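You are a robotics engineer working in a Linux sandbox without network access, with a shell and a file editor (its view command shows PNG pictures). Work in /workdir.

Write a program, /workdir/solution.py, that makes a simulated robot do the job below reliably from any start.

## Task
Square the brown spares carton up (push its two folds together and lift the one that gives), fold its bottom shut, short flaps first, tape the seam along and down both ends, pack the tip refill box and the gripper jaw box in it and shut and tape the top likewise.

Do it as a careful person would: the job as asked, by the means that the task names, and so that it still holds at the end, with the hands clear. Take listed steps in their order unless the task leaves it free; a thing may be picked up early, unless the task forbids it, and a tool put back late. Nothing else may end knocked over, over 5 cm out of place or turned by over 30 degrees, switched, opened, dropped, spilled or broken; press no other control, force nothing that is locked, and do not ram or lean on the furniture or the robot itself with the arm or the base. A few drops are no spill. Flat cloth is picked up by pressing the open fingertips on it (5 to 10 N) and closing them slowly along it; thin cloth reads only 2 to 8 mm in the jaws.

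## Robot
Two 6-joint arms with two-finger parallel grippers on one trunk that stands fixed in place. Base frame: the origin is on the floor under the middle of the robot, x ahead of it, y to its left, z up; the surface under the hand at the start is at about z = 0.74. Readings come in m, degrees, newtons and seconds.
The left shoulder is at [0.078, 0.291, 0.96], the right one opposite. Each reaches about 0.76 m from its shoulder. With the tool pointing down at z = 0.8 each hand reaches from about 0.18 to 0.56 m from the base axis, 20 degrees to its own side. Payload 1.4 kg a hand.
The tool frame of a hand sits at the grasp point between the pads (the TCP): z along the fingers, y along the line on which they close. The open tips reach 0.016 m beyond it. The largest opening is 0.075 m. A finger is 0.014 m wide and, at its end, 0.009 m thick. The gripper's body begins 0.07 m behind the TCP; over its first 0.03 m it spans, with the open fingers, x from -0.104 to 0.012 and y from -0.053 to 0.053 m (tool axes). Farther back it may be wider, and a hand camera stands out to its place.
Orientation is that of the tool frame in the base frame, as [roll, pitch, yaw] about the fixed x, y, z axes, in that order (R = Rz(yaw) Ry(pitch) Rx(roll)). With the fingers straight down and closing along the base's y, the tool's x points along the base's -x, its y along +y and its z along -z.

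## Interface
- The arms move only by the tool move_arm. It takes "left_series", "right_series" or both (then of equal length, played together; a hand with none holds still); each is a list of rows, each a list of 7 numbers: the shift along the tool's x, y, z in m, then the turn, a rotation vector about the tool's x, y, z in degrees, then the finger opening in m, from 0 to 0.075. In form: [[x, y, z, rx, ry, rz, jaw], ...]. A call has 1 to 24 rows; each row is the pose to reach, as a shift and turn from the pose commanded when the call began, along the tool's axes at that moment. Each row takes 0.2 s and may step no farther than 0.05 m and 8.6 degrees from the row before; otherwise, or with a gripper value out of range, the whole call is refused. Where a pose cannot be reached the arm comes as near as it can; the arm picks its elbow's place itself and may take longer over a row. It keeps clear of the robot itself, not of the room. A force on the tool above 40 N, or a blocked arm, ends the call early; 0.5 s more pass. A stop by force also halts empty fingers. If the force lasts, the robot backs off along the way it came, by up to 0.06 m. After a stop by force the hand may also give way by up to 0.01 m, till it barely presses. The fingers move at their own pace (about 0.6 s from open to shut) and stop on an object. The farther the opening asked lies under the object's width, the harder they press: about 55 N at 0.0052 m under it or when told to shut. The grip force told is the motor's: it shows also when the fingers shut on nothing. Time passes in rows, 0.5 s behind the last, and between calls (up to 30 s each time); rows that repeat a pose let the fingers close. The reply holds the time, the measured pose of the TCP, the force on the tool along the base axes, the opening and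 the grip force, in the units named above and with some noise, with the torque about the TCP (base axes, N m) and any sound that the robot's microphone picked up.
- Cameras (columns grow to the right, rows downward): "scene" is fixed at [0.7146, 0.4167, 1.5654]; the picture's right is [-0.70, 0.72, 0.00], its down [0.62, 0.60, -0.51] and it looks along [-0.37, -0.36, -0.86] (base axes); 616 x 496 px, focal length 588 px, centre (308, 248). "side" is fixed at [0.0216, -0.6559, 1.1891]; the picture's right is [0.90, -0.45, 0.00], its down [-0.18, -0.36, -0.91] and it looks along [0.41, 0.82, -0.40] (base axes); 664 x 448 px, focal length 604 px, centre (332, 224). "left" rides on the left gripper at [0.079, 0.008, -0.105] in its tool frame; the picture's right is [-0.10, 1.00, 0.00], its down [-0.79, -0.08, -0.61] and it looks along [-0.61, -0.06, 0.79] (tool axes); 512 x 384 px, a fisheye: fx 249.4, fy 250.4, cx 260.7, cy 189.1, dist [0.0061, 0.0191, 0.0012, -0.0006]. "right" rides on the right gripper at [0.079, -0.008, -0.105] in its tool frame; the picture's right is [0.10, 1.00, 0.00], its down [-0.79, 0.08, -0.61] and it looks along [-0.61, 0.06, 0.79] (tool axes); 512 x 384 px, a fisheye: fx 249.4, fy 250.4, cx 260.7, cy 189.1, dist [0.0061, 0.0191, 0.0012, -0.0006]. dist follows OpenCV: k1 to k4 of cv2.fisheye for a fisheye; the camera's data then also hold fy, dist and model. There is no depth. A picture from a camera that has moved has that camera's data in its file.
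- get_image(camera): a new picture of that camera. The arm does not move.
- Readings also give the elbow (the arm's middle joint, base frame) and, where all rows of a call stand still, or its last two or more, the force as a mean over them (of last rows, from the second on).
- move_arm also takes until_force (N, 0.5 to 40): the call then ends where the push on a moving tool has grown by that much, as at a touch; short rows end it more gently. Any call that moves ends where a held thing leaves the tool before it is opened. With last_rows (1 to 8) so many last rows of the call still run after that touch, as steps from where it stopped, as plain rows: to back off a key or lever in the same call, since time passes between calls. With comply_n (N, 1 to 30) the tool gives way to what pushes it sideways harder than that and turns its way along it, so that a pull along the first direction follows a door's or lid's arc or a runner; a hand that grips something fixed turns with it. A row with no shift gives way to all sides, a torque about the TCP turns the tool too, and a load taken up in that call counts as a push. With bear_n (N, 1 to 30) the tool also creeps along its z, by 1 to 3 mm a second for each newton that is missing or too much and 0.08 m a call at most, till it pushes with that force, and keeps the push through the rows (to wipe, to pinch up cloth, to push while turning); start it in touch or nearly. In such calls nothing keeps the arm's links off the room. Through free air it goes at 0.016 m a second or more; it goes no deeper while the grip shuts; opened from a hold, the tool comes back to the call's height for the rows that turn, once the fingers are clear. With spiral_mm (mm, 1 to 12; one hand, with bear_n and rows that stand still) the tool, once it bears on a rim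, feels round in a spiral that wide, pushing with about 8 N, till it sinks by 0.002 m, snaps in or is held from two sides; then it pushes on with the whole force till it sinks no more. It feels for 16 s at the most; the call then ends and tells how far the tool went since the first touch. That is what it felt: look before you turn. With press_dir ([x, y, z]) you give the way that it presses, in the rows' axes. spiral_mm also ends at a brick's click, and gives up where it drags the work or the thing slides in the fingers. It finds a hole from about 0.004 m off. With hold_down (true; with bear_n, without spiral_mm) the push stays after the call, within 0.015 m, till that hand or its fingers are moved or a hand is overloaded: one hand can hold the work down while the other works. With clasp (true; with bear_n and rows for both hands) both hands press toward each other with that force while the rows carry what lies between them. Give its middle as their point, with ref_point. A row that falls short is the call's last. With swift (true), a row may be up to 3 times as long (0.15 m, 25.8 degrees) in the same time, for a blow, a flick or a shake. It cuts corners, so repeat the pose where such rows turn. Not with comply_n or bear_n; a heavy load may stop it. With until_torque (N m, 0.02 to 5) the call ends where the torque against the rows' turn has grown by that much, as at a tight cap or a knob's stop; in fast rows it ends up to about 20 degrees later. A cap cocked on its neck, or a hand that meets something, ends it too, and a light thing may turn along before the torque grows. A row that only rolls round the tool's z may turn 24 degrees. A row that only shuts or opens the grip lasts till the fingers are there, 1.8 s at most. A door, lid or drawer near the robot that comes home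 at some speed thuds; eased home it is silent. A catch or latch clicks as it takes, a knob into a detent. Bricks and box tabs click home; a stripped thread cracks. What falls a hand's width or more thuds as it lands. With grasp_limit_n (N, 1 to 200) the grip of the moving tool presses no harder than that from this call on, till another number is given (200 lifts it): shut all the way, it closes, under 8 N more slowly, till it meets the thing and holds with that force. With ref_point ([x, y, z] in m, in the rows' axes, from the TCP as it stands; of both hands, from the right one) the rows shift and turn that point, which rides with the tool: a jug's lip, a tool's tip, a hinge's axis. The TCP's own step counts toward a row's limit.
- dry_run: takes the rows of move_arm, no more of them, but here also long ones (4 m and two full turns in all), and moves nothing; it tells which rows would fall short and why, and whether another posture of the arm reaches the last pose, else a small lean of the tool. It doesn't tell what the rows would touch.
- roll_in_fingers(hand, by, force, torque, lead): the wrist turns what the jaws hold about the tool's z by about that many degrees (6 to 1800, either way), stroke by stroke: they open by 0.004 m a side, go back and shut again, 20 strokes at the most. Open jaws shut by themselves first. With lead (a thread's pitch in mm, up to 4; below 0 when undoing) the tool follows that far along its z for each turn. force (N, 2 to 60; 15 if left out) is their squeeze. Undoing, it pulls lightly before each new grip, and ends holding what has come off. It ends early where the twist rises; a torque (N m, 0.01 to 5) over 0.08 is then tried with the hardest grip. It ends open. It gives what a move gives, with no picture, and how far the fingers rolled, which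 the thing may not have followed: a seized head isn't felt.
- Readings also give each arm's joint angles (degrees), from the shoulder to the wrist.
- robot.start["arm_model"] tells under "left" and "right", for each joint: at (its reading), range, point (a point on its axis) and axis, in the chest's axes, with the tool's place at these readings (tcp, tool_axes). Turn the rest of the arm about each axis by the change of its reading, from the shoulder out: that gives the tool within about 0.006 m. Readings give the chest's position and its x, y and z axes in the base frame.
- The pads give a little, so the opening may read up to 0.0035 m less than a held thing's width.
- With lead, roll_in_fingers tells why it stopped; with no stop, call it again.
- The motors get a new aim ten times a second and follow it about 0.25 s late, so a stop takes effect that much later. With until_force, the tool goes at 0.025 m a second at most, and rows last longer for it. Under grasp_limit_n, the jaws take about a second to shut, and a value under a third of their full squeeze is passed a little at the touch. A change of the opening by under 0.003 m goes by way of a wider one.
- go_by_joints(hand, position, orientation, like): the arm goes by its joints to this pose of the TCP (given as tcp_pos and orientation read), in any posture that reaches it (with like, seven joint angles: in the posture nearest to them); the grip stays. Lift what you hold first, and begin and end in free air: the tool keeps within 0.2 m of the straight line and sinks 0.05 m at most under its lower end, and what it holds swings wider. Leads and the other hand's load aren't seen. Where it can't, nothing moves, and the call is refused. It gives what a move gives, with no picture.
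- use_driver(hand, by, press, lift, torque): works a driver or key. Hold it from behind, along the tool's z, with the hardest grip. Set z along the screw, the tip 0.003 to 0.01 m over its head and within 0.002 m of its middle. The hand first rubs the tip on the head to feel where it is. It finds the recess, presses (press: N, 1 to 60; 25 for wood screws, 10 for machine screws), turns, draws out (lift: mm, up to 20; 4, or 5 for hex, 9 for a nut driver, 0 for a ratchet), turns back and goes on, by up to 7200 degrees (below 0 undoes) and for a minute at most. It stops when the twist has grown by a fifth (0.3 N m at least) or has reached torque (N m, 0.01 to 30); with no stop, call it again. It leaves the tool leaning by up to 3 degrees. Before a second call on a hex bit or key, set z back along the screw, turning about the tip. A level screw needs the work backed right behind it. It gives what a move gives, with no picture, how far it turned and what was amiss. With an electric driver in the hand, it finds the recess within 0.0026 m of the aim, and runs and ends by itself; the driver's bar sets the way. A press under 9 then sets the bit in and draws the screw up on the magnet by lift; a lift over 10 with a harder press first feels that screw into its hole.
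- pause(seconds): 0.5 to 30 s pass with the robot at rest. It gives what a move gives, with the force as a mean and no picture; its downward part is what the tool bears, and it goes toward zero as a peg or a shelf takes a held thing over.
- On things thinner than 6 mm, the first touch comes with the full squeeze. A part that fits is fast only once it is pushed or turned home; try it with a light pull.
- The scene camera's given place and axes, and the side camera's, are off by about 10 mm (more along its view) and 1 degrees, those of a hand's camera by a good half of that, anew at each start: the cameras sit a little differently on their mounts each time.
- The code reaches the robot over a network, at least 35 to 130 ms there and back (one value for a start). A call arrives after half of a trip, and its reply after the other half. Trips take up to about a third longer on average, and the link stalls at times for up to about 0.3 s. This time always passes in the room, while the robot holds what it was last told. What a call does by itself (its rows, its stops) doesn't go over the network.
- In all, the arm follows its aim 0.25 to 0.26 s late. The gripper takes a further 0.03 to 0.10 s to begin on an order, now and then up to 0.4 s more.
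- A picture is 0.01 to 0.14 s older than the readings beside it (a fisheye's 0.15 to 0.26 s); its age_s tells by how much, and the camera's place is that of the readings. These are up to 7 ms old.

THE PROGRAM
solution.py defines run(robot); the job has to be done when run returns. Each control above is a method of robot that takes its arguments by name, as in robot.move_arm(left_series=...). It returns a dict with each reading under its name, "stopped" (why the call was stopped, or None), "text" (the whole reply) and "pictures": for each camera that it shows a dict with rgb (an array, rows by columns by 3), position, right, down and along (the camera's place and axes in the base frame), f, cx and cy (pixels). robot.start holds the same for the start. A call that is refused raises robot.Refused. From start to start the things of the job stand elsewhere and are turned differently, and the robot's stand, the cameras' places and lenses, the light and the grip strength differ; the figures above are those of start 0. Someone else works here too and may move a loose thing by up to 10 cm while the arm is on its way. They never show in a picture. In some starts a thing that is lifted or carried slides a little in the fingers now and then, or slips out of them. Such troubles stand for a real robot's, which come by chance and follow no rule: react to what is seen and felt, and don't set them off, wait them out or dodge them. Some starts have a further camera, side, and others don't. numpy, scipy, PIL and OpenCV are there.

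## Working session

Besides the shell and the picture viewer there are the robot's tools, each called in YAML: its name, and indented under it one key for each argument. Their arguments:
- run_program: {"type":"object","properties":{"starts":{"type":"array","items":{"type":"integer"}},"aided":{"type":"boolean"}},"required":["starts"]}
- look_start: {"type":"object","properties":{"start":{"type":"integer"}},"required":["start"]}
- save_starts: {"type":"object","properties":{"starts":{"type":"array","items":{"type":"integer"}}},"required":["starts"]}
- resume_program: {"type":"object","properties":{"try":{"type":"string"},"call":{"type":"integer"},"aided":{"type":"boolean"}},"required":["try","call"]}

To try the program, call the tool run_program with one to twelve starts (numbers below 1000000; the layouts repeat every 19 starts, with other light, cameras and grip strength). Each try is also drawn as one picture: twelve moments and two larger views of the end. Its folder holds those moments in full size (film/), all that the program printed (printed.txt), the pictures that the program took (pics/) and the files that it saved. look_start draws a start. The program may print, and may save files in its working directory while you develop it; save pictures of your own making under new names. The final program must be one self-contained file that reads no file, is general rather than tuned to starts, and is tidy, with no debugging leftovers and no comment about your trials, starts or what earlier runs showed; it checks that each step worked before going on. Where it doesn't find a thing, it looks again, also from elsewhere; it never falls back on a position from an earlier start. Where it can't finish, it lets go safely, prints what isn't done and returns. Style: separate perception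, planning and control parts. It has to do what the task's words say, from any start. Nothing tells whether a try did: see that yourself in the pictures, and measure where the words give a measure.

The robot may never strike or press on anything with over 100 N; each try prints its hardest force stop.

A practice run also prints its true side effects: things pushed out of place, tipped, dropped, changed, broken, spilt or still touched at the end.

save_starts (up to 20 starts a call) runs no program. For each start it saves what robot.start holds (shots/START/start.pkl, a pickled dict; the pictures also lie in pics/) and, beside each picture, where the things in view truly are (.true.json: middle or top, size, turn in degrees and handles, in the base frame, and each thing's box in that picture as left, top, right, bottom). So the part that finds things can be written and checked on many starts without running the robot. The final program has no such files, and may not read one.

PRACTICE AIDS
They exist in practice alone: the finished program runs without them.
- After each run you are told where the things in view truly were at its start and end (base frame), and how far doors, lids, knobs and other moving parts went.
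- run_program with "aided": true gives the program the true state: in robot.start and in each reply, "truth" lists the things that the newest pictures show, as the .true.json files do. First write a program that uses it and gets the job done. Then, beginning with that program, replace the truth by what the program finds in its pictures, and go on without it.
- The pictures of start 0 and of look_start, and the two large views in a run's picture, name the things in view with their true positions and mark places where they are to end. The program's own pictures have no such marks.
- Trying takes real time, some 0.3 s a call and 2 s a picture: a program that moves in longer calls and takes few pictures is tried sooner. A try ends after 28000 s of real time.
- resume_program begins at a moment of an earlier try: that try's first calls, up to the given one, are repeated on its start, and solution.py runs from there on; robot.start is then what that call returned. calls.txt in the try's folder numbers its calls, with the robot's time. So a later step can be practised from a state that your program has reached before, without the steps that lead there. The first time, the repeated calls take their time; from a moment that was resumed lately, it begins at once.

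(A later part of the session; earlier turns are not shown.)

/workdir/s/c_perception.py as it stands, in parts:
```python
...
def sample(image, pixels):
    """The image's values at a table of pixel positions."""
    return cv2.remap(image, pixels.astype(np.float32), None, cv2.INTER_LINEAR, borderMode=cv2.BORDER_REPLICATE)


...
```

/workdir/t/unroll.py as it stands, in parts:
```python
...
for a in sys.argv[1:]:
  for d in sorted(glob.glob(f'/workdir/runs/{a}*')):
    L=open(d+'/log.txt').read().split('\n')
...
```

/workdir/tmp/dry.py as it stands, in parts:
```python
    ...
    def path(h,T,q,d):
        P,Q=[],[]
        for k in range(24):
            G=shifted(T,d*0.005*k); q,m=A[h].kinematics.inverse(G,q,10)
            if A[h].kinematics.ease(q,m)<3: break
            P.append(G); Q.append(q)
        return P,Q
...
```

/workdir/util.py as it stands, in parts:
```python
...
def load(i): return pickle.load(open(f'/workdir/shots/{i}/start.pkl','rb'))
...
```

View /workdir/runs/085_start59/film.png

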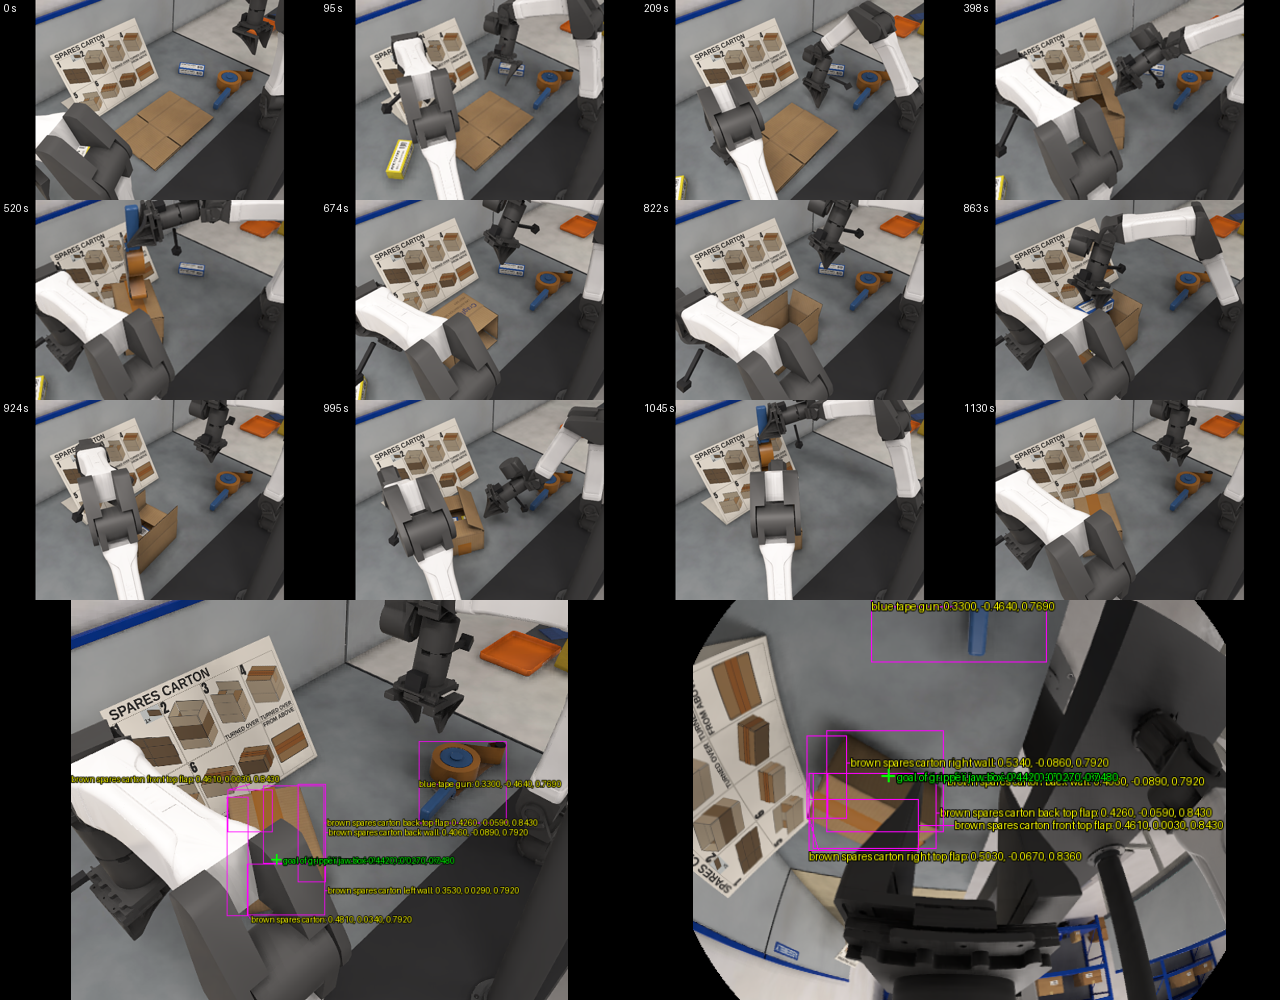

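View /workdir/tmp/a.png

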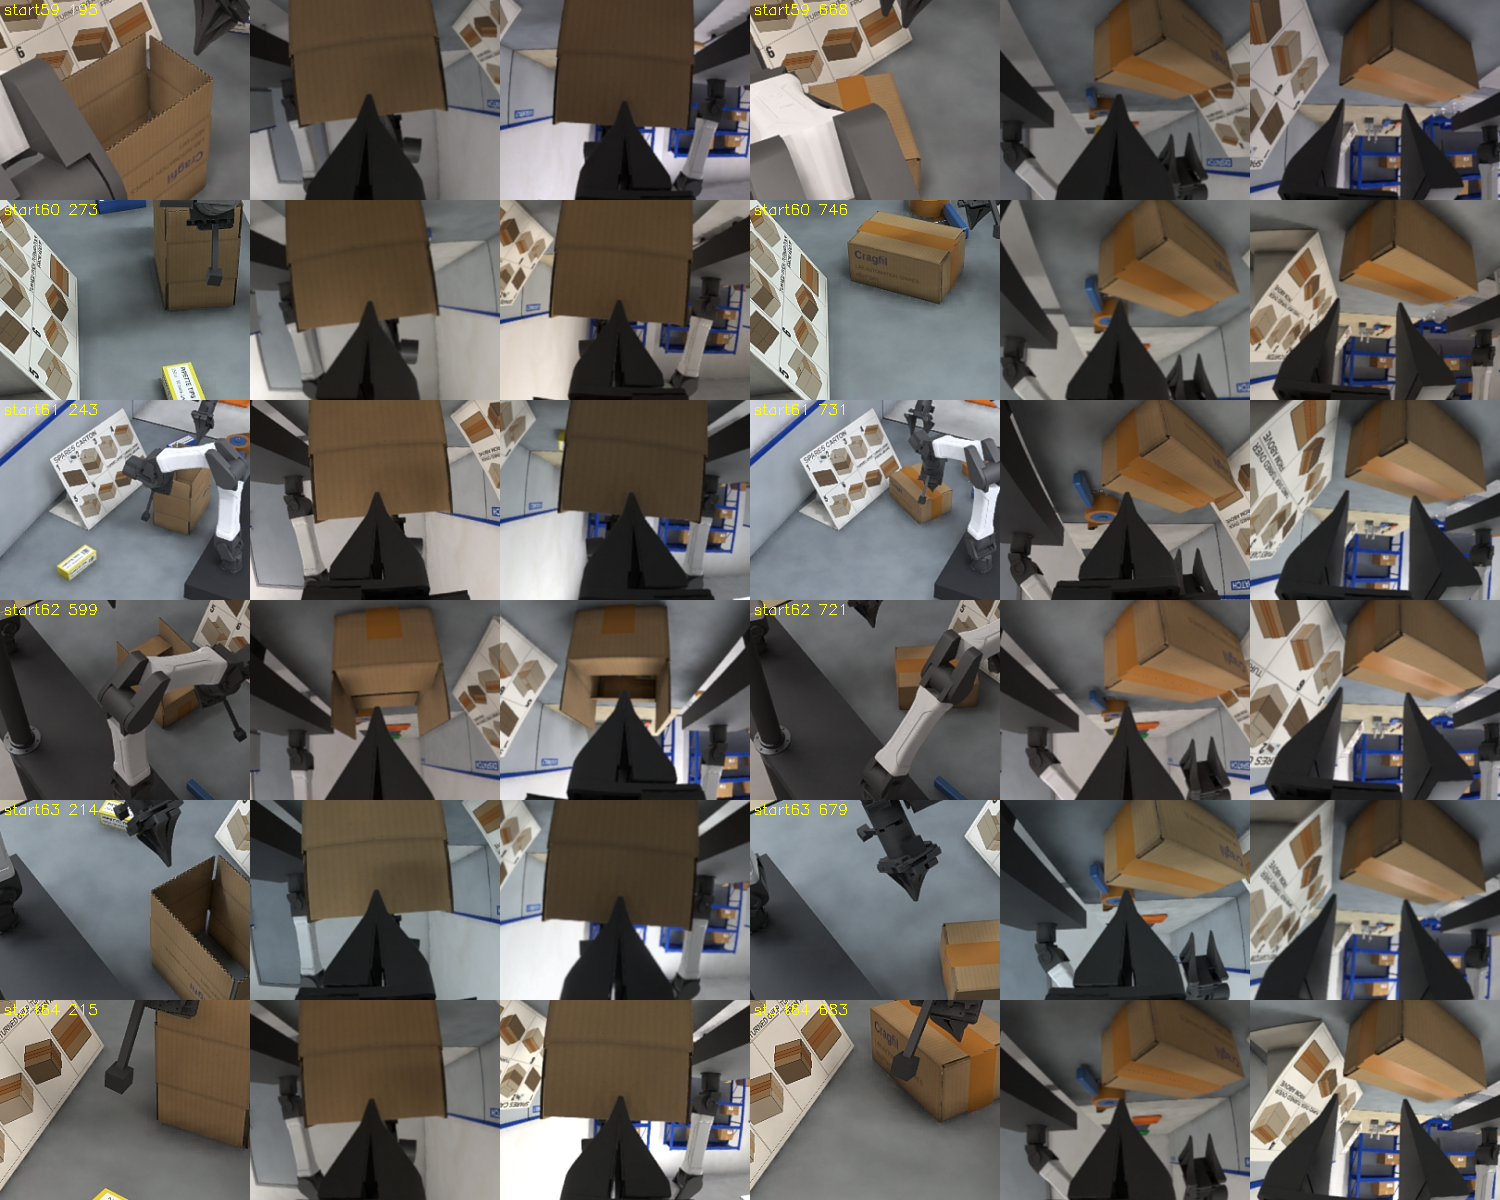

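```bash
cd /workdir; cat > t/ends.py <<'E'
# python3 t/ends.py RUN : the pictures of the tape checks (left, right) of bottom and top -> tmp/a.png
import sys,glob,json,os,numpy as np,cv2
rows=[]
for d in sorted(sum((glob.glob(f'/workdir/runs/{a}*') for a in sys.argv[1:]),[])):
    num=lambda f:int(os.path.basename(f).split('_')[0]); kind=lambda f:f.split('_')[-1][:-4]
    F=sorted(glob.glob(d+'/pics/*.png'),key=num); tri=[]
    for i,f in enumerate(F):
        if kind(f)!='scene': continue
        g={}
        for x in F[i+1:]:
            if kind(x)=='scene': break
            g[kind(x)]=x
        if len(g)<2 or 'left' not in g or 'right' not in g: continue
        J={k:json.load(open(v[:-4]+'.json')) for k,v in g.items()}; P={k:np.array(j['position']) for k,j in J.items()}
        if all(0.92<p[2]<1.04 and abs(p[1])>0.15 for p in P.values()) and P['right'][0]-P['left'][0]>0.1 and all(abs(J[k]['along'][2])<0.9 for k in J):
            tri.append((num(f),g['left'],g['right']))
    groups=[]
    for t in tri:
        if groups and t[0]-groups[-1][-1][0]<12: groups[-1].append(t)
        else: groups.append([t])
    print(os.path.basename(d),[[t[0] for t in g] for g in groups])
    ims=[]
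    for g in (groups[0],groups[-1]) if groups else ():
        for f in g[0][1:]:
            im=cv2.imread(f)[30:200,140:400][::-1,::-1].astype(np.float32); ims.append(cv2.resize(np.clip(im*1.35,0,255).astype(np.uint8),(195,128),interpolation=cv2.INTER_AREA))
        cv2.putText(ims[-2],f'{os.path.basename(d)[9:]} @{g[0][0]}',(3,12),0,0.42,(0,255,255),1)
    if ims: rows.append(np.hstack(ims))
if len(rows)%2: rows.append(rows[0]*0)
cv2.imwrite('/workdir/tmp/a.png',np.vstack([np.hstack(rows[i:i+2]) for i in range(0,len(rows),2)]))
E
python3 t/ends.py 085
```

```text
085_start59 [[336], [362], [668]]
085_start60 [[746]]
085_start61 [[731]]
085_start62 [[394], [721]]
085_start63 [[354], [679]]
085_start64 [[353], [683]]
```

View /workdir/tmp/a.png

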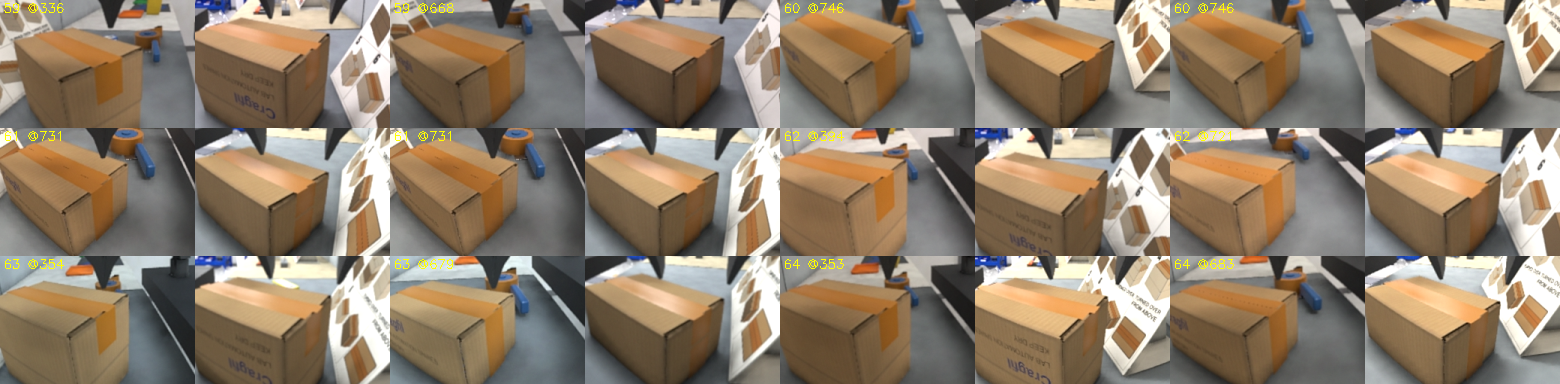

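```bash
cd /workdir; python3 - <<'E'
import glob,json,os,numpy as np
for s in (60,61):
  for f in sorted(glob.glob(f'runs/085_start{s}/pics/*.json')):
    n=int(os.path.basename(f).split('_')[0])
    if 385<n<430 and 'scene' not in f: j=json.load(open(f)); print(s,os.path.basename(f),np.round(j['position'],2),np.round(j['along'][2],2))
E
```

```text
60 417_right.json [ 0.3  -0.46  0.98] -0.92
60 418_right.json [ 0.3  -0.46  0.98] -0.92
60 422_left.json [0.31 0.23 1.07] -0.34
60 423_right.json [ 0.48 -0.31  1.04] -0.19
60 424_right.json [ 0.48 -0.31  1.04] -0.19
61 402_right.json [ 0.26 -0.46  0.97] -0.91
61 403_right.json [ 0.26 -0.46  0.97] -0.91
61 407_left.json [0.3  0.24 1.07] -0.36
61 408_right.json [ 0.46 -0.3   1.03] -0.21
61 416_left.json [0.4  0.1  1.03] -0.81
61 417_right.json [ 0.29 -0.22  0.96] -0.22
61 418_right.json [ 0.29 -0.22  0.96] -0.22
61 427_left.json [0.22 0.22 1.15] -0.45
61 428_right.json [ 0.33 -0.29  1.16] -0.53
```

```bash
cd /workdir; sed -i 's/0.92<p\[2\]<1.04/0.92<p[2]<1.09/; s/abs(p\[1\])>0.15/abs(p[1])>0.19/; s/\[2\])<0.9 for/[2])<0.5 for/' t/ends.py; python3 t/ends.py 085
```

```text
085_start59 [[336], [362], [668]]
085_start60 [[421], [746]]
085_start61 [[406], [731]]
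085_start62 [[394], [721]]
085_start63 [[7], [65], [354], [679]]
085_start64 [[353], [683]]
```

View /workdir/tmp/a.png

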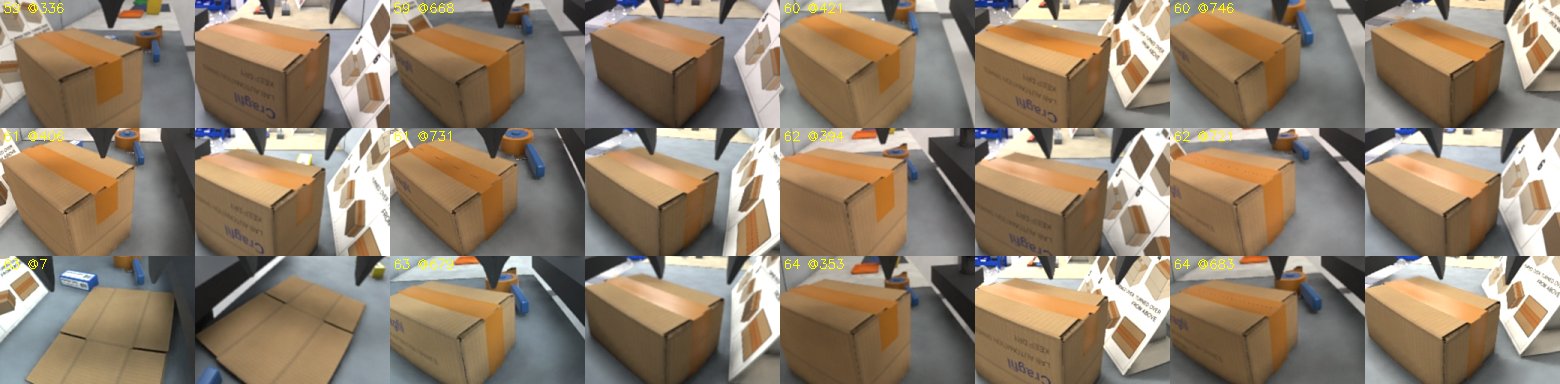

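```bash
cd /workdir; sed -i "s/if kind(f)!='scene': continue/if kind(f)!='scene' or num(f)<250: continue/" t/ends.py; md5sum solution.py; df -h /workdir | tail -1
```

```text
7394b283a14594fdf685a7f8eb124eef  solution.py
/dev/vda        252G   17G   65G  21% /
```

run_program:
  starts: [65,66,67,68,69,70]

```text
start 65: the program ran to its end; ended at 1234 s after 717 calls; force stops 0; side effects: none; picture: runs/086_start65/film.png
truly, at the start (base frame, m): brown spares carton middle [0.428, -0.026, 0.742], turned -57.0 degrees; tip refill box middle [0.516, 0.189, 0.761], turned -163.0 degrees; brown spares carton inside top [0.39, -0.05, 0.813], turned -57.0 degrees; gripper jaw box middle [0.71, -0.278, 0.758], turned -119.0 degrees; brown spares carton back bottom flap middle [0.43, -0.191, 0.751], turned to 0.0 degrees (shut 90.0, open 0.0); brown spares carton front bottom flap middle [0.355, -0.073, 0.742], turned to 0.0 degrees (shut 90.0, open 0.0); brown spares carton left bottom flap middle [0.339, -0.041, 0.748], turned to 0.0 degrees (shut 90.0, open 0.0); brown spares carton back wall middle [0.503, -0.144, 0.751], turned to 178.0 degrees (shut 90.0, open 0.0); brown spares carton left wall middle [0.409, 0.003, 0.748], turned to 2.0 degrees (shut 90.0, open 0.0); blue tape gun middle [0.38, -0.429, 0.769], turned -82.0 degrees; brown spares carton back top flap middle [0.576, -0.098, 0.751], turned to 0.0 degrees (shut 90.0, open 0.0); brown spares carton front top flap middle [0.5, 0.02, 0.742], turned to 0.0 degrees (shut 90.0, open 0.0); brown spares carton left top flap middle [0.478, 0.048, 0.748], turned to 0.0 degrees (shut 90.0, open 0.0); plunger middle [0.56, 0.816, 0.778], turned -90.0 degrees; drive bar middle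 [0.385, 0.875, 0.761], turned -90.0 degrees; plate rest middle [0.42, 0.875, 0.748], turned -90.0 degrees
truly, at the end (base frame, m): brown spares carton middle [0.463, 0.028, 0.792], turned -32.0 degrees; tip refill box middle [0.376, -0.054, 0.768], turned 148.0 degrees; brown spares carton inside top [0.426, -0.033, 0.748], turned -32.0 degrees; gripper jaw box middle [0.427, -0.006, 0.765], turned -29.0 degrees; blue tape gun middle [0.382, -0.43, 0.769], turned -81.0 degrees; brown spares carton back top flap middle [0.41, -0.065, 0.843], turned to 89.9 degrees (shut 90.0, open 0.0); brown spares carton back wall middle [0.391, -0.096, 0.792], turned to 91.5 degrees (shut 90.0, open 0.0); brown spares carton right top flap middle [0.487, -0.072, 0.836], turned to 95.2 degrees (shut 90.0, open 0.0); brown spares carton left top flap middle [0.367, 0.004, 0.839], turned to 90.0 degrees (shut 90.0, open 0.0); brown spares carton left wall middle [0.336, 0.022, 0.792], turned to 88.5 degrees (shut 90.0, open 0.0); brown spares carton front top flap middle [0.445, -0.002, 0.843], turned to 90.3 degrees (shut 90.0, open 0.0); brown spares carton back bottom flap middle [0.41, -0.065, 0.742], turned to 90.0 degrees (shut 90.0, open 0.0); brown spares carton right wall middle [0.518, -0.09, 0.792], turned to 88.5 degrees (shut 90.0, open 0.0); brown spares carton left bottom flap middle [0.367, 0.004, 0.745], turned to 89.7 degrees (shut 90.0, open 0.0)
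truly, parts that move: brown spares carton back bottom flap turns from 90 (shut) to 0 (open) degrees: 0 at the start, -1 to 90.5 on the way, 90 at the end; brown spares carton front bottom flap turns from 90 (shut) to 0 (open) degrees: 0 at the start, -0.1 to 90.5 on the way, 90 at the end; brown spares carton left bottom flap turns from 90 (shut) to 0 (open) degrees: 0 at the start, 0 to 160.2 on the way, 89.7 at the end; brown spares carton back wall turns from 90 (shut) to 0 (open) degrees: 178 at the start, 45 to 178 on the way, 91.5 at the end; brown spares carton left wall turns from 90 (shut) to 0 (open) degrees: 2 at the start, 2 to 135 on the way, 88.5 at the end; brown spares carton back top flap turns from 90 (shut) to 0 (open) degrees: 0 at the start, -0.4 to 90.3 on the way, 89.9 at the end; brown spares carton front top flap turns from 90 (shut) to 0 (open) degrees: 0 at the start, -2.1 to 90.4 on the way, 90.3 at the end; brown spares carton left top flap turns from 90 (shut) to 0 (open) degrees: 0 at the start, -43.8 to 133.7 on the way, 90 at the end
The carton is packed, shut and taped.

start 66: the program ran to its end; ended at 1224 s after 719 calls; force stops 0; side effects: none; picture: runs/086_start66/film.png
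truly, at the start (base frame, m): brown spares carton middle [0.377, 0.124, 0.742], turned -63.0 degrees; tip refill box middle [0.427, 0.354, 0.761], turned -7.0 degrees; brown spares carton inside top [0.337, 0.103, 0.813], turned -63.0 degrees; gripper jaw box middle [0.452, -0.199, 0.758], turned 6.0 degrees; blue tape gun middle [0.28, -0.329, 0.769], turned -82.0 degrees; plunger middle [0.46, 0.916, 0.778], turned -90.0 degrees; drive bar middle [0.285, 0.975, 0.761], turned -90.0 degrees; brown spares carton right bottom flap middle [0.384, -0.07, 0.744], turned to -0.0 degrees (shut 90.0, open 0.0); clamp plate middle [0.355, 0.975, 0.759], turned -90.0 degrees; plate rest middle [0.32, 0.975, 0.748], turned -90.0 degrees
truly, at the end (base frame, m): brown spares carton middle [0.455, 0.024, 0.792], turned -33.0 degrees; tip refill box middle [0.371, -0.047, 0.768], turned -41.0 degrees; brown spares carton inside top [0.416, -0.036, 0.748], turned -33.0 degrees; gripper jaw box middle [0.421, -0.003, 0.765], turned 147.0 degrees; blue tape gun middle [0.282, -0.337, 0.769], turned -82.0 degrees; brown spares carton back top flap middle [0.399, -0.068, 0.843], turned to 90.2 degrees (shut 90.0, open 0.0); brown spares carton back wall middle [0.379, -0.098, 0.792], turned to 91.5 degrees (shut 90.0, open 0.0); brown spares carton right top flap middle [0.476, -0.077, 0.836], turned to 95.1 degrees (shut 90.0, open 0.0); brown spares carton left top flap middle [0.358, 0.003, 0.839], turned to 90.0 degrees (shut 90.0, open 0.0); brown spares carton left wall middle [0.328, 0.022, 0.792], turned to 88.5 degrees (shut 90.0, open 0.0); brown spares carton front top flap middle [0.436, -0.006, 0.843], turned to 90.3 degrees (shut 90.0, open 0.0); brown spares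 carton right wall middle [0.506, -0.095, 0.792], turned to 88.5 degrees (shut 90.0, open 0.0); brown spares carton back bottom flap middle [0.399, -0.068, 0.742], turned to 90.0 degrees (shut 90.0, open 0.0); brown spares carton right bottom flap middle [0.476, -0.076, 0.745], turned to 89.7 degrees (shut 90.0, open 0.0); brown spares carton left bottom flap middle [0.358, 0.003, 0.745], turned to 89.7 degrees (shut 90.0, open 0.0); brown spares carton front bottom flap middle [0.436, -0.006, 0.742], turned to 90.0 degrees (shut 90.0, open 0.0)
truly, parts that move: brown spares carton right bottom flap turns from 90 (shut) to 0 (open) degrees: -0 at the start, -0 to 159.8 on the way, 89.7 at the end; brown spares carton left bottom flap turns from 90 (shut) to 0 (open) degrees: 0 at the start, 0 to 160.2 on the way, 89.7 at the end; brown spares carton front bottom flap turns from 90 (shut) to 0 (open) degrees: 0 at the start, 0 to 90.6 on the way, 90 at the end; brown spares carton left wall turns from 90 (shut) to 0 (open) degrees: 2 at the start, 2 to 135 on the way, 88.5 at the end; brown spares carton back bottom flap turns from 90 (shut) to 0 (open) degrees: 0 at the start, -0.9 to 90.5 on the way, 90 at the end; brown spares carton left top flap turns from 90 (shut) to 0 (open) degrees: 0 at the start, -43.9 to 133.5 on the way, 90 at the end; brown spares carton back wall turns from 90 (shut) to 0 (open) degrees: 178 at the start, 45 to 178 on the way, 91.5 at the end; brown spares carton front top flap turns from 90 (shut) to 0 (open) degrees: 0 at the start, -2.5 to 90.4 on the way, 90.3 at the end
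The carton is packed, shut and taped.

start 67: the program ran to its end; ended at 1247 s after 704 calls; force stops 0; side effects: none; picture: runs/086_start67/film.png
truly, at the start (base frame, m): brown spares carton middle [0.363, -0.002, 0.742], turned -59.0 degrees; tip refill box middle [0.391, 0.257, 0.761], turned -16.0 degrees; brown spares carton inside top [0.325, -0.025, 0.813], turned -59.0 degrees; gripper jaw box middle [0.579, -0.369, 0.758], turned -167.0 degrees; brown spares carton left wall middle [0.345, 0.029, 0.748], turned to 2.0 degrees (shut 90.0, open 0.0); brown spares carton left top flap middle [0.416, 0.071, 0.748], turned to 0.0 degrees (shut 90.0, open 0.0); brown spares carton left bottom flap middle [0.274, -0.014, 0.748], turned to 0.0 degrees (shut 90.0, open 0.0); brown spares carton front top flap middle [0.437, 0.043, 0.742], turned to 0.0 degrees (shut 90.0, open 0.0); brown spares carton front bottom flap middle [0.289, -0.046, 0.742], turned to 0.0 degrees (shut 90.0, open 0.0); brown spares carton back bottom flap middle [0.362, -0.166, 0.751], turned to 0.0 degrees (shut 90.0, open 0.0); brown spares carton right bottom flap middle [0.383, -0.194, 0.744], turned to -0.0 degrees (shut 90.0, open 0.0); brown spares carton back wall middle [0.435, -0.121, 0.751], turned to 178.0 degrees (shut 90.0, open 0.0); brown spares carton right wall middle [0.454, -0.152, 0.744], turned to 2.0 degrees (shut 90.0, open 0.0); brown spares carton back top flap middle [0.509, -0.077, 0.751], turned to 0.0 degrees (shut 90.0, open 0.0); brown spares carton right top flap middle [0.524, -0.109, 0.744], turned to -0.0 degrees (shut 90.0, open 0.0); blue tape gun middle [0.33, -0.379, 0.769], turned -82.0 degrees
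truly, at the end (base frame, m): brown spares carton middle [0.471, 0.021, 0.792], turned -35.0 degrees; tip refill box middle [0.384, -0.059, 0.768], turned -35.0 degrees; brown spares carton inside top [0.43, -0.038, 0.748], turned -35.0 degrees; gripper jaw box middle [0.433, -0.013, 0.765], turned -36.0 degrees; blue tape gun middle [0.334, -0.384, 0.769], turned -80.0 degrees; brown spares carton back top flap middle [0.413, -0.07, 0.843], turned to 90.0 degrees (shut 90.0, open 0.0); brown spares carton back wall middle [0.392, -0.099, 0.792], turned to 91.5 degrees (shut 90.0, open 0.0); brown spares carton right top flap middle [0.49, -0.081, 0.836], turned to 95.5 degrees (shut 90.0, open 0.0); brown spares carton left top flap middle [0.374, 0.002, 0.839], turned to 90.0 degrees (shut 90.0, open 0.0); brown spares carton left wall middle [0.344, 0.022, 0.792], turned to 88.5 degrees (shut 90.0, open 0.0); brown spares carton right wall middle [0.52, -0.1, 0.792], turned to 88.5 degrees (shut 90.0, open 0.0); brown spares carton front top flap middle [0.451, -0.008, 0.843], turned to 90.3 degrees (shut 90.0, open 0.0); brown spares carton back bottom flap middle [0.413, -0.07, 0.742], turned to 90.0 degrees (shut 90.0, open 0.0); brown spares carton left bottom flap middle [0.374, 0.002, 0.745], turned to 89.7 degrees (shut 90.0, open 0.0); brown spares carton front bottom flap middle [0.451, -0.008, 0.742], turned to 90.0 degrees (shut 90.0, open 0.0)
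truly, parts that move: brown spares carton left wall turns from 90 (shut) to 0 (open) degrees: 2 at the start, 2 to 135 on the way, 88.5 at the end; brown spares carton left top flap turns from 90 (shut) to 0 (open) degrees: 0 at the start, -39.7 to 133.5 on the way, 90 at the end; brown spares carton left bottom flap turns from 90 (shut) to 0 (open) degrees: 0 at the start, 0 to 160.3 on the way, 89.7 at the end; brown spares carton front top flap turns from 90 (shut) to 0 (open) degrees: 0 at the start, -1 to 90.4 on the way, 90.3 at the end; brown spares carton front bottom flap turns from 90 (shut) to 0 (open) degrees: 0 at the start, -0.5 to 90.6 on the way, 90 at the end; brown spares carton back bottom flap turns from 90 (shut) to 0 (open) degrees: 0 at the start, -1.2 to 90.5 on the way, 90 at the end; brown spares carton right bottom flap turns from 90 (shut) to 0 (open) degrees: -0 at the start, -0 to 160.9 on the way, 89.7 at the end; brown spares carton back wall turns from 90 (shut) to 0 (open) degrees: 178 at the start, 45 to 178 on the way, 91.5 at the end
The carton is packed, shut and taped.

start 68: the program ran to its end; ended at 1224 s after 684 calls; force stops 0; side effects: none; picture: runs/086_start68/film.png
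truly, at the start (base frame, m): brown spares carton middle [0.447, 0.057, 0.742], turned -122.0 degrees; tip refill box middle [0.516, 0.3, 0.761], turned -117.0 degrees; brown spares carton inside top [0.409, 0.081, 0.813], turned -122.0 degrees; gripper jaw box middle [0.582, -0.341, 0.758], turned 148.0 degrees; blue tape gun middle [0.33, -0.379, 0.769], turned -82.0 degrees; brown spares carton right top flap middle [0.423, -0.135, 0.744], turned to -0.0 degrees (shut 90.0, open 0.0); brown spares carton right wall middle [0.353, -0.091, 0.744], turned to 2.0 degrees (shut 90.0, open 0.0); brown spares carton back top flap middle [0.445, -0.107, 0.751], turned to 0.0 degrees (shut 90.0, open 0.0); brown spares carton back wall middle [0.372, -0.061, 0.751], turned to 178.0 degrees (shut 90.0, open 0.0)
truly, at the end (base frame, m): brown spares carton middle [0.46, 0.014, 0.792], turned -36.0 degrees; tip refill box middle [0.373, -0.064, 0.768], turned 144.0 degrees; brown spares carton inside top [0.418, -0.044, 0.748], turned -36.0 degrees; gripper jaw box middle [0.419, -0.015, 0.765], turned -36.0 degrees; blue tape gun middle [0.331, -0.383, 0.769], turned -85.0 degrees; brown spares carton back top flap middle [0.399, -0.075, 0.843], turned to 90.3 degrees (shut 90.0, open 0.0); brown spares carton back wall middle [0.378, -0.104, 0.792], turned to 91.5 degrees (shut 90.0, open 0.0); brown spares carton right top flap middle [0.476, -0.088, 0.836], turned to 95.2 degrees (shut 90.0, open 0.0); brown spares carton left top flap middle [0.362, -0.003, 0.839], turned to 90.0 degrees (shut 90.0, open 0.0); brown spares carton left wall middle [0.333, 0.018, 0.792], turned to 88.5 degrees (shut 90.0, open 0.0); brown spares carton right wall middle [0.505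, -0.108, 0.792], turned to 88.5 degrees (shut 90.0, open 0.0); brown spares carton front top flap middle [0.439, -0.015, 0.843], turned to 90.4 degrees (shut 90.0, open 0.0); brown spares carton back bottom flap middle [0.399, -0.075, 0.742], turned to 90.0 degrees (shut 90.0, open 0.0); brown spares carton right bottom flap middle [0.476, -0.088, 0.745], turned to 89.7 degrees (shut 90.0, open 0.0); brown spares carton left bottom flap middle [0.362, -0.003, 0.745], turned to 89.7 degrees (shut 90.0, open 0.0); brown spares carton front bottom flap middle [0.439, -0.015, 0.742], turned to 90.0 degrees (shut 90.0, open 0.0)
truly, parts that move: brown spares carton right top flap turns from 90 (shut) to 0 (open) degrees: -0 at the start, -46.7 to 160.4 on the way, 95.2 at the end; brown spares carton right wall turns from 90 (shut) to 0 (open) degrees: 2 at the start, 2 to 135 on the way, 88.5 at the end; brown spares carton back top flap turns from 90 (shut) to 0 (open) degrees: 0 at the start, -0.2 to 90.6 on the way, 90.3 at the end; brown spares carton back wall turns from 90 (shut) to 0 (open) degrees: 178 at the start, 45 to 178 on the way, 91.5 at the end; brown spares carton left bottom flap turns from 90 (shut) to 0 (open) degrees: 0 at the start, 0 to 160.6 on the way, 89.7 at the end; brown spares carton front bottom flap turns from 90 (shut) to 0 (open) degrees: 0 at the start, 0 to 90.7 on the way, 90 at the end; brown spares carton left wall turns from 90 (shut) to 0 (open) degrees: 2 at the start, 2 to 135 on the way, 88.5 at the end; brown spares carton back bottom flap turns from 90 (shut) to 0 (open) degrees: 0 at the start, 0 to 90.5 on the way, 90 at the end
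The carton is packed, shut and taped.

start 69: the program ran to its end; ended at 1298 s after 691 calls; force stops 0; side effects: none; picture: runs/086_start69/film.png
truly, at the start (base frame, m): brown spares carton middle [0.374, 0.122, 0.742], turned -86.0 degrees; tip refill box middle [0.488, 0.367, 0.761], turned -111.0 degrees; brown spares carton inside top [0.33, 0.119, 0.813], turned -86.0 degrees; gripper jaw box middle [0.467, -0.25, 0.758], turned 139.0 degrees; blue tape gun middle [0.28, -0.329, 0.769], turned -82.0 degrees; brown spares carton left bottom flap middle [0.29, 0.151, 0.748], turned to 0.0 degrees (shut 90.0, open 0.0); brown spares carton left wall middle [0.372, 0.157, 0.748], turned to 2.0 degrees (shut 90.0, open 0.0); brown spares carton front bottom flap middle [0.288, 0.116, 0.742], turned to 0.0 degrees (shut 90.0, open 0.0); brown spares carton left top flap middle [0.454, 0.164, 0.748], turned to 0.0 degrees (shut 90.0, open 0.0); brown spares carton front top flap middle [0.461, 0.129, 0.742], turned to 0.0 degrees (shut 90.0, open 0.0); brown spares carton back bottom flap middle [0.299, -0.024, 0.751], turned to 0.0 degrees (shut 90.0, open 0.0); brown spares carton back wall middle [0.385, -0.017, 0.751], turned to 178.0 degrees (shut 90.0, open 0.0); brown spares carton back top flap middle [0.471, -0.011, 0.751], turned to 0.0 degrees (shut 90.0, open 0.0); brown spares carton right bottom flap middle [0.306, -0.059, 0.744], turned to -0.0 degrees (shut 90.0, open 0.0); brown spares carton right wall middle [0.388, -0.052, 0.744], turned to 2.0 degrees (shut 90.0, open 0.0); brown spares carton right top flap middle [0.47, -0.046, 0.744], turned to -0.0 degrees (shut 90.0, open 0.0)
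truly, at the end (base frame, m): brown spares carton middle [0.468, 0.024, 0.792], turned -34.0 degrees; tip refill box middle [0.388, -0.062, 0.768], turned 146.0 degrees; brown spares carton inside top [0.427, -0.036, 0.748], turned -34.0 degrees; gripper jaw box middle [0.427, -0.006, 0.765], turned -37.0 degrees; blue tape gun middle [0.278, -0.333, 0.769], turned -81.0 degrees; brown spares carton back top flap middle [0.41, -0.068, 0.843], turned to 90.2 degrees (shut 90.0, open 0.0); brown spares carton back wall middle [0.39, -0.097, 0.792], turned to 91.5 degrees (shut 90.0, open 0.0); brown spares carton right top flap middle [0.487, -0.077, 0.836], turned to 95.1 degrees (shut 90.0, open 0.0); brown spares carton left top flap middle [0.37, 0.004, 0.839], turned to 90.0 degrees (shut 90.0, open 0.0); brown spares carton left wall middle [0.34, 0.023, 0.792], turned to 88.5 degrees (shut 90.0, open 0.0); brown spares carton front top flap middle [0.448, -0.006, 0.843], turned to 90.3 degrees (shut 90.0, open 0.0); brown spares carton right wall middle [0.517, -0.097, 0.792], turned to 88.5 degrees (shut 90.0, open 0.0); brown spares carton back bottom flap middle [0.41, -0.068, 0.742], turned to 90.0 degrees (shut 90.0, open 0.0); brown spares carton left bottom flap middle [0.37, 0.004, 0.745], turned to 89.7 degrees (shut 90.0, open 0.0); brown spares carton front bottom flap middle [0.448, -0.006, 0.742], turned to 90.0 degrees (shut 90.0, open 0.0)
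truly, parts that move: brown spares carton left bottom flap turns from 90 (shut) to 0 (open) degrees: 0 at the start, 0 to 159.9 on the way, 89.7 at the end; brown spares carton left wall turns from 90 (shut) to 0 (open) degrees: 2 at the start, 2 to 135 on the way, 88.5 at the end; brown spares carton front bottom flap turns from 90 (shut) to 0 (open) degrees: 0 at the start, 0 to 90.5 on the way, 90 at the end; brown spares carton left top flap turns from 90 (shut) to 0 (open) degrees: 0 at the start, -45.1 to 133.5 on the way, 90 at the end; brown spares carton front top flap turns from 90 (shut) to 0 (open) degrees: 0 at the start, -1 to 90.4 on the way, 90.3 at the end; brown spares carton back bottom flap turns from 90 (shut) to 0 (open) degrees: 0 at the start, -0.7 to 90.5 on the way, 90 at the end; brown spares carton back wall turns from 90 (shut) to 0 (open) degrees: 178 at the start, 45 to 178 on the way, 91.5 at the end; brown spares carton back top flap turns from 90 (shut) to 0 (open) degrees: 0 at the start, -0.6 to 90.4 on the way, 90.2 at the end
The carton is packed, shut and taped.

start 70: the program ran to its end; ended at 1174 s after 665 calls; force stops 0; side effects: none; picture: runs/086_start70/film.png
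truly, at the start (base frame, m): brown spares carton middle [0.38, 0.008, 0.742], turned -101.0 degrees; tip refill box middle [0.41, 0.324, 0.761], turned -34.0 degrees; brown spares carton inside top [0.336, 0.016, 0.813], turned -101.0 degrees; gripper jaw box middle [0.485, -0.34, 0.758], turned 105.0 degrees; brown spares carton back wall middle [0.352, -0.129, 0.751], turned to 178.0 degrees (shut 90.0, open 0.0); brown spares carton back top flap middle [0.437, -0.146, 0.751], turned to 0.0 degrees (shut 90.0, open 0.0); brown spares carton back bottom flap middle [0.268, -0.113, 0.751], turned to 0.0 degrees (shut 90.0, open 0.0); brown spares carton left bottom flap middle [0.306, 0.058, 0.748], turned to 0.0 degrees (shut 90.0, open 0.0); brown spares carton front top flap middle [0.465, -0.009, 0.742], turned to 0.0 degrees (shut 90.0, open 0.0); brown spares carton front bottom flap middle [0.295, 0.025, 0.742], turned to 0.0 degrees (shut 90.0, open 0.0); brown spares carton left wall middle [0.387, 0.042, 0.748], turned to 2.0 degrees (shut 90.0, open 0.0); brown spares carton left top flap middle [0.468, 0.026, 0.748], turned to 0.0 degrees (shut 90.0, open 0.0); leaflet middle [0.676, -0.084, 0.873], turned -97.0 degrees; blue tape gun middle [0.28, -0.429, 0.769], turned -82.0 degrees
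truly, at the end (base frame, m): brown spares carton middle [0.461, 0.022, 0.792], turned -34.0 degrees; tip refill box middle [0.378, -0.059, 0.768], turned -32.0 degrees; brown spares carton inside top [0.421, -0.038, 0.748], turned -34.0 degrees; gripper jaw box middle [0.423, 0.001, 0.765], turned -33.0 degrees; blue tape gun middle [0.273, -0.435, 0.769], turned -86.0 degrees; brown spares carton back top flap middle [0.404, -0.07, 0.843], turned to 90.0 degrees (shut 90.0, open 0.0); brown spares carton back wall middle [0.385, -0.1, 0.792], turned to 91.5 degrees (shut 90.0, open 0.0); brown spares carton right top flap middle [0.482, -0.079, 0.836], turned to 95.2 degrees (shut 90.0, open 0.0); brown spares carton left top flap middle [0.364, 0.001, 0.839], turned to 90.0 degrees (shut 90.0, open 0.0); brown spares carton left wall middle [0.334, 0.02, 0.792], turned to 88.5 degrees (shut 90.0, open 0.0); brown spares carton front top flap middle [0.441, -0.008, 0.843], turned to 90.3 degrees (shut 90.0, open 0.0); brown spares carton back bottom flap middle [0.404, -0.07, 0.742], turned to 90.0 degrees (shut 90.0, open 0.0); brown spares carton right wall middle [0.512, -0.098, 0.792], turned to 88.5 degrees (shut 90.0, open 0.0); brown spares carton left bottom flap middle [0.364, 0.001, 0.745], turned to 89.7 degrees (shut 90.0, open 0.0); brown spares carton front bottom flap middle [0.441, -0.008, 0.742], turned to 90.0 degrees (shut 90.0, open 0.0)
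truly, parts that move: brown spares carton back wall turns from 90 (shut) to 0 (open) degrees: 178 at the start, 45 to 178 on the way, 91.5 at the end; brown spares carton back top flap turns from 90 (shut) to 0 (open) degrees: 0 at the start, -0.8 to 90.3 on the way, 90 at the end; brown spares carton back bottom flap turns from 90 (shut) to 0 (open) degrees: 0 at the start, -0.3 to 90.5 on the way, 90 at the end; brown spares carton left bottom flap turns from 90 (shut) to 0 (open) degrees: 0 at the start, 0 to 159.5 on the way, 89.7 at the end; brown spares carton front top flap turns from 90 (shut) to 0 (open) degrees: 0 at the start, -2.2 to 90.4 on the way, 90.3 at the end; brown spares carton front bottom flap turns from 90 (shut) to 0 (open) degrees: 0 at the start, 0 to 90.5 on the way, 90 at the end; brown spares carton left wall turns from 90 (shut) to 0 (open) degrees: 2 at the start, 2 to 135 on the way, 88.5 at the end; brown spares carton left top flap turns from 90 (shut) to 0 (open) degrees: 0 at the start, -45 to 133.5 on the way, 90 at the end
The carton is packed, shut and taped.
```

```bash
cd /workdir && md5sum solution.py && export OMP_NUM_THREADS=1 && python3 t/ends.py 086 && ls runs | tail -20 && cat t/ends.py
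```

```text
7394b283a14594fdf685a7f8eb124eef  solution.py
086_start65 [[381], [743]]
086_start66 [[419], [740]]
086_start67 [[390], [733]]
086_start68 [[378, 383], [712]]
086_start69 [[393], [721]]
086_start70 [[365], [695]]
084_start51
084_start52
084_start53
084_start54
084_start55
084_start56
084_start57
084_start58
085_start59
085_start60
085_start61
085_start62
085_start63
085_start64
086_start65
086_start66
086_start67
086_start68
086_start69
086_start70
# python3 t/ends.py RUN : the pictures of the tape checks (left, right) of bottom and top -> tmp/a.png
import sys,glob,json,os,numpy as np,cv2
rows=[]
for d in sorted(sum((glob.glob(f'/workdir/runs/{a}*') for a in sys.argv[1:]),[])):
    num=lambda f:int(os.path.basename(f).split('_')[0]); kind=lambda f:f.split('_')[-1][:-4]
    F=sorted(glob.glob(d+'/pics/*.png'),key=num); tri=[]
    for i,f in enumerate(F):
        if kind(f)!='scene' or num(f)<250: continue
        g={}
        for x in F[i+1:]:
            if kind(x)=='scene': break
            g[kind(x)]=x
        if len(g)<2 or 'left' not in g or 'right' not in g: continue
        J={k:json.load(open(v[:-4]+'.json')) for k,v in g.items()}; P={k:np.array(j['position']) for k,j in J.items()}
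        if all(0.92<p[2]<1.09 and abs(p[1])>0.19 for p in P.values()) and P['right'][0]-P['left'][0]>0.1 and all(abs(J[k]['along'][2])<0.5 for k in J):
            tri.append((num(f),g['left'],g['right']))
    groups=[]
    for t in tri:
        if groups and t[0]-groups[-1][-1][0]<12: groups[-1].append(t)
        else: groups.append([t])
    print(os.path.basename(d),[[t[0] for t in g] for g in groups])
    ims=[]
    for g in (groups[0],groups[-1]) if groups else ():
        for f in g[0][1:]:
            im=cv2.imread(f)[30:200,140:400][::-1,::-1].astype(np.float32); ims.append(cv2.resize(np.clip(im*1.35,0,255).astype(np.uint8),(195,128),interpolation=cv2.INTER_AREA))
        cv2.putText(ims[-2],f'{os.path.basename(d)[9:]} @{g[0][0]}',(3,12),0,0.42,(0,255,255),1)
    if ims: rows.append(np.hstack(ims))
if len(rows)%2: rows.append(rows[0]*0)
cv2.imwrite('/workdir/tmp/a.png',np.vstack([np.hstack(rows[i:i+2]) for i in range(0,len(rows),2)]))
```

View /workdir/tmp/a.png

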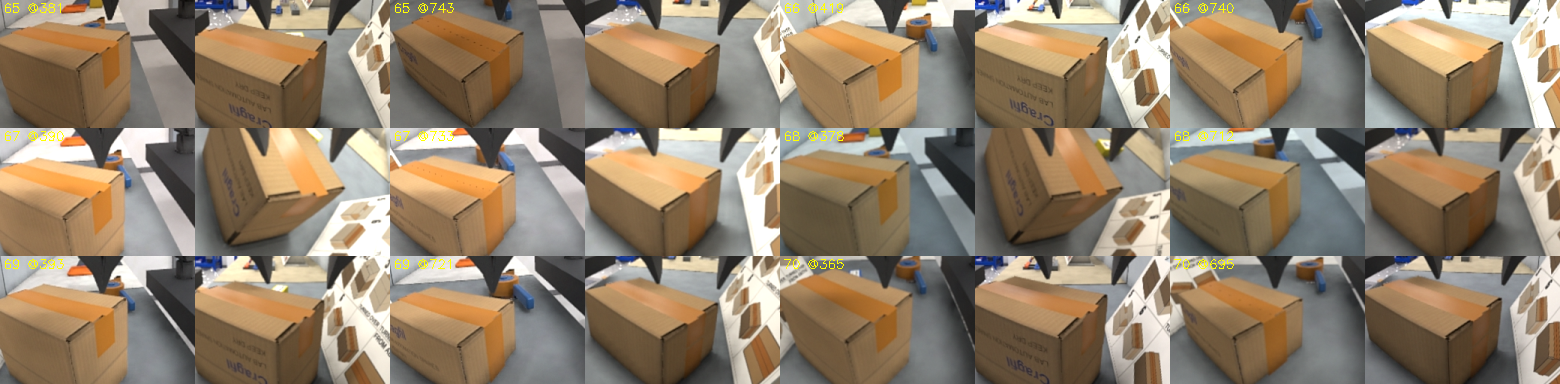

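```bash
cd /workdir && for d in runs/08[56]*; do echo "== $d"; cat $d/printed.txt | head -5; wc -l $d/calls.txt; done; head -5 runs/086_start68/calls.txt; ls runs/086_start68
```

```text
== runs/085_start59
The carton is packed, shut and taped.
641 runs/085_start59/calls.txt
== runs/085_start60
The carton is packed, shut and taped.
719 runs/085_start60/calls.txt
== runs/085_start61
The carton is packed, shut and taped.
702 runs/085_start61/calls.txt
== runs/085_start62
The carton is packed, shut and taped.
699 runs/085_start62/calls.txt
== runs/085_start63
The carton is packed, shut and taped.
650 runs/085_start63/calls.txt
== runs/085_start64
The carton is packed, shut and taped.
655 runs/085_start64/calls.txt
== runs/086_start65
The carton is packed, shut and taped.
717 runs/086_start65/calls.txt
== runs/086_start66
The carton is packed, shut and taped.
719 runs/086_start66/calls.txt
== runs/086_start67
The carton is packed, shut and taped.
704 runs/086_start67/calls.txt
== runs/086_start68
The carton is packed, shut and taped.
684 runs/086_start68/calls.txt
== runs/086_start69
The carton is packed, shut and taped.
691 runs/086_start69/calls.txt
== runs/086_start70
The carton is packed, shut and taped.
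665 runs/086_start70/calls.txt
1 0.1 s get_image
2 0.4 s get_image
3 0.5 s get_image
4 7.4 s move_arm
5 13.1 s move_arm
calls.txt
film
film.png
pics
printed.txt
solution.py
```

```bash
cd /workdir && sed -e 's/for f in g\[0\]\[1:\]:/for f in g[-1][2:]:/' -e 's/(195,128)/(390,255)/' -e 's/ims\[-2\]/ims[-1]/' -e 's/1\.35/1.6/' t/ends.py > t/ends_r.py && python3 t/ends_r.py 086
```

```text
086_start65 [[381], [743]]
086_start66 [[419], [740]]
086_start67 [[390], [733]]
086_start68 [[378, 383], [712]]
086_start69 [[393], [721]]
086_start70 [[365], [695]]
```

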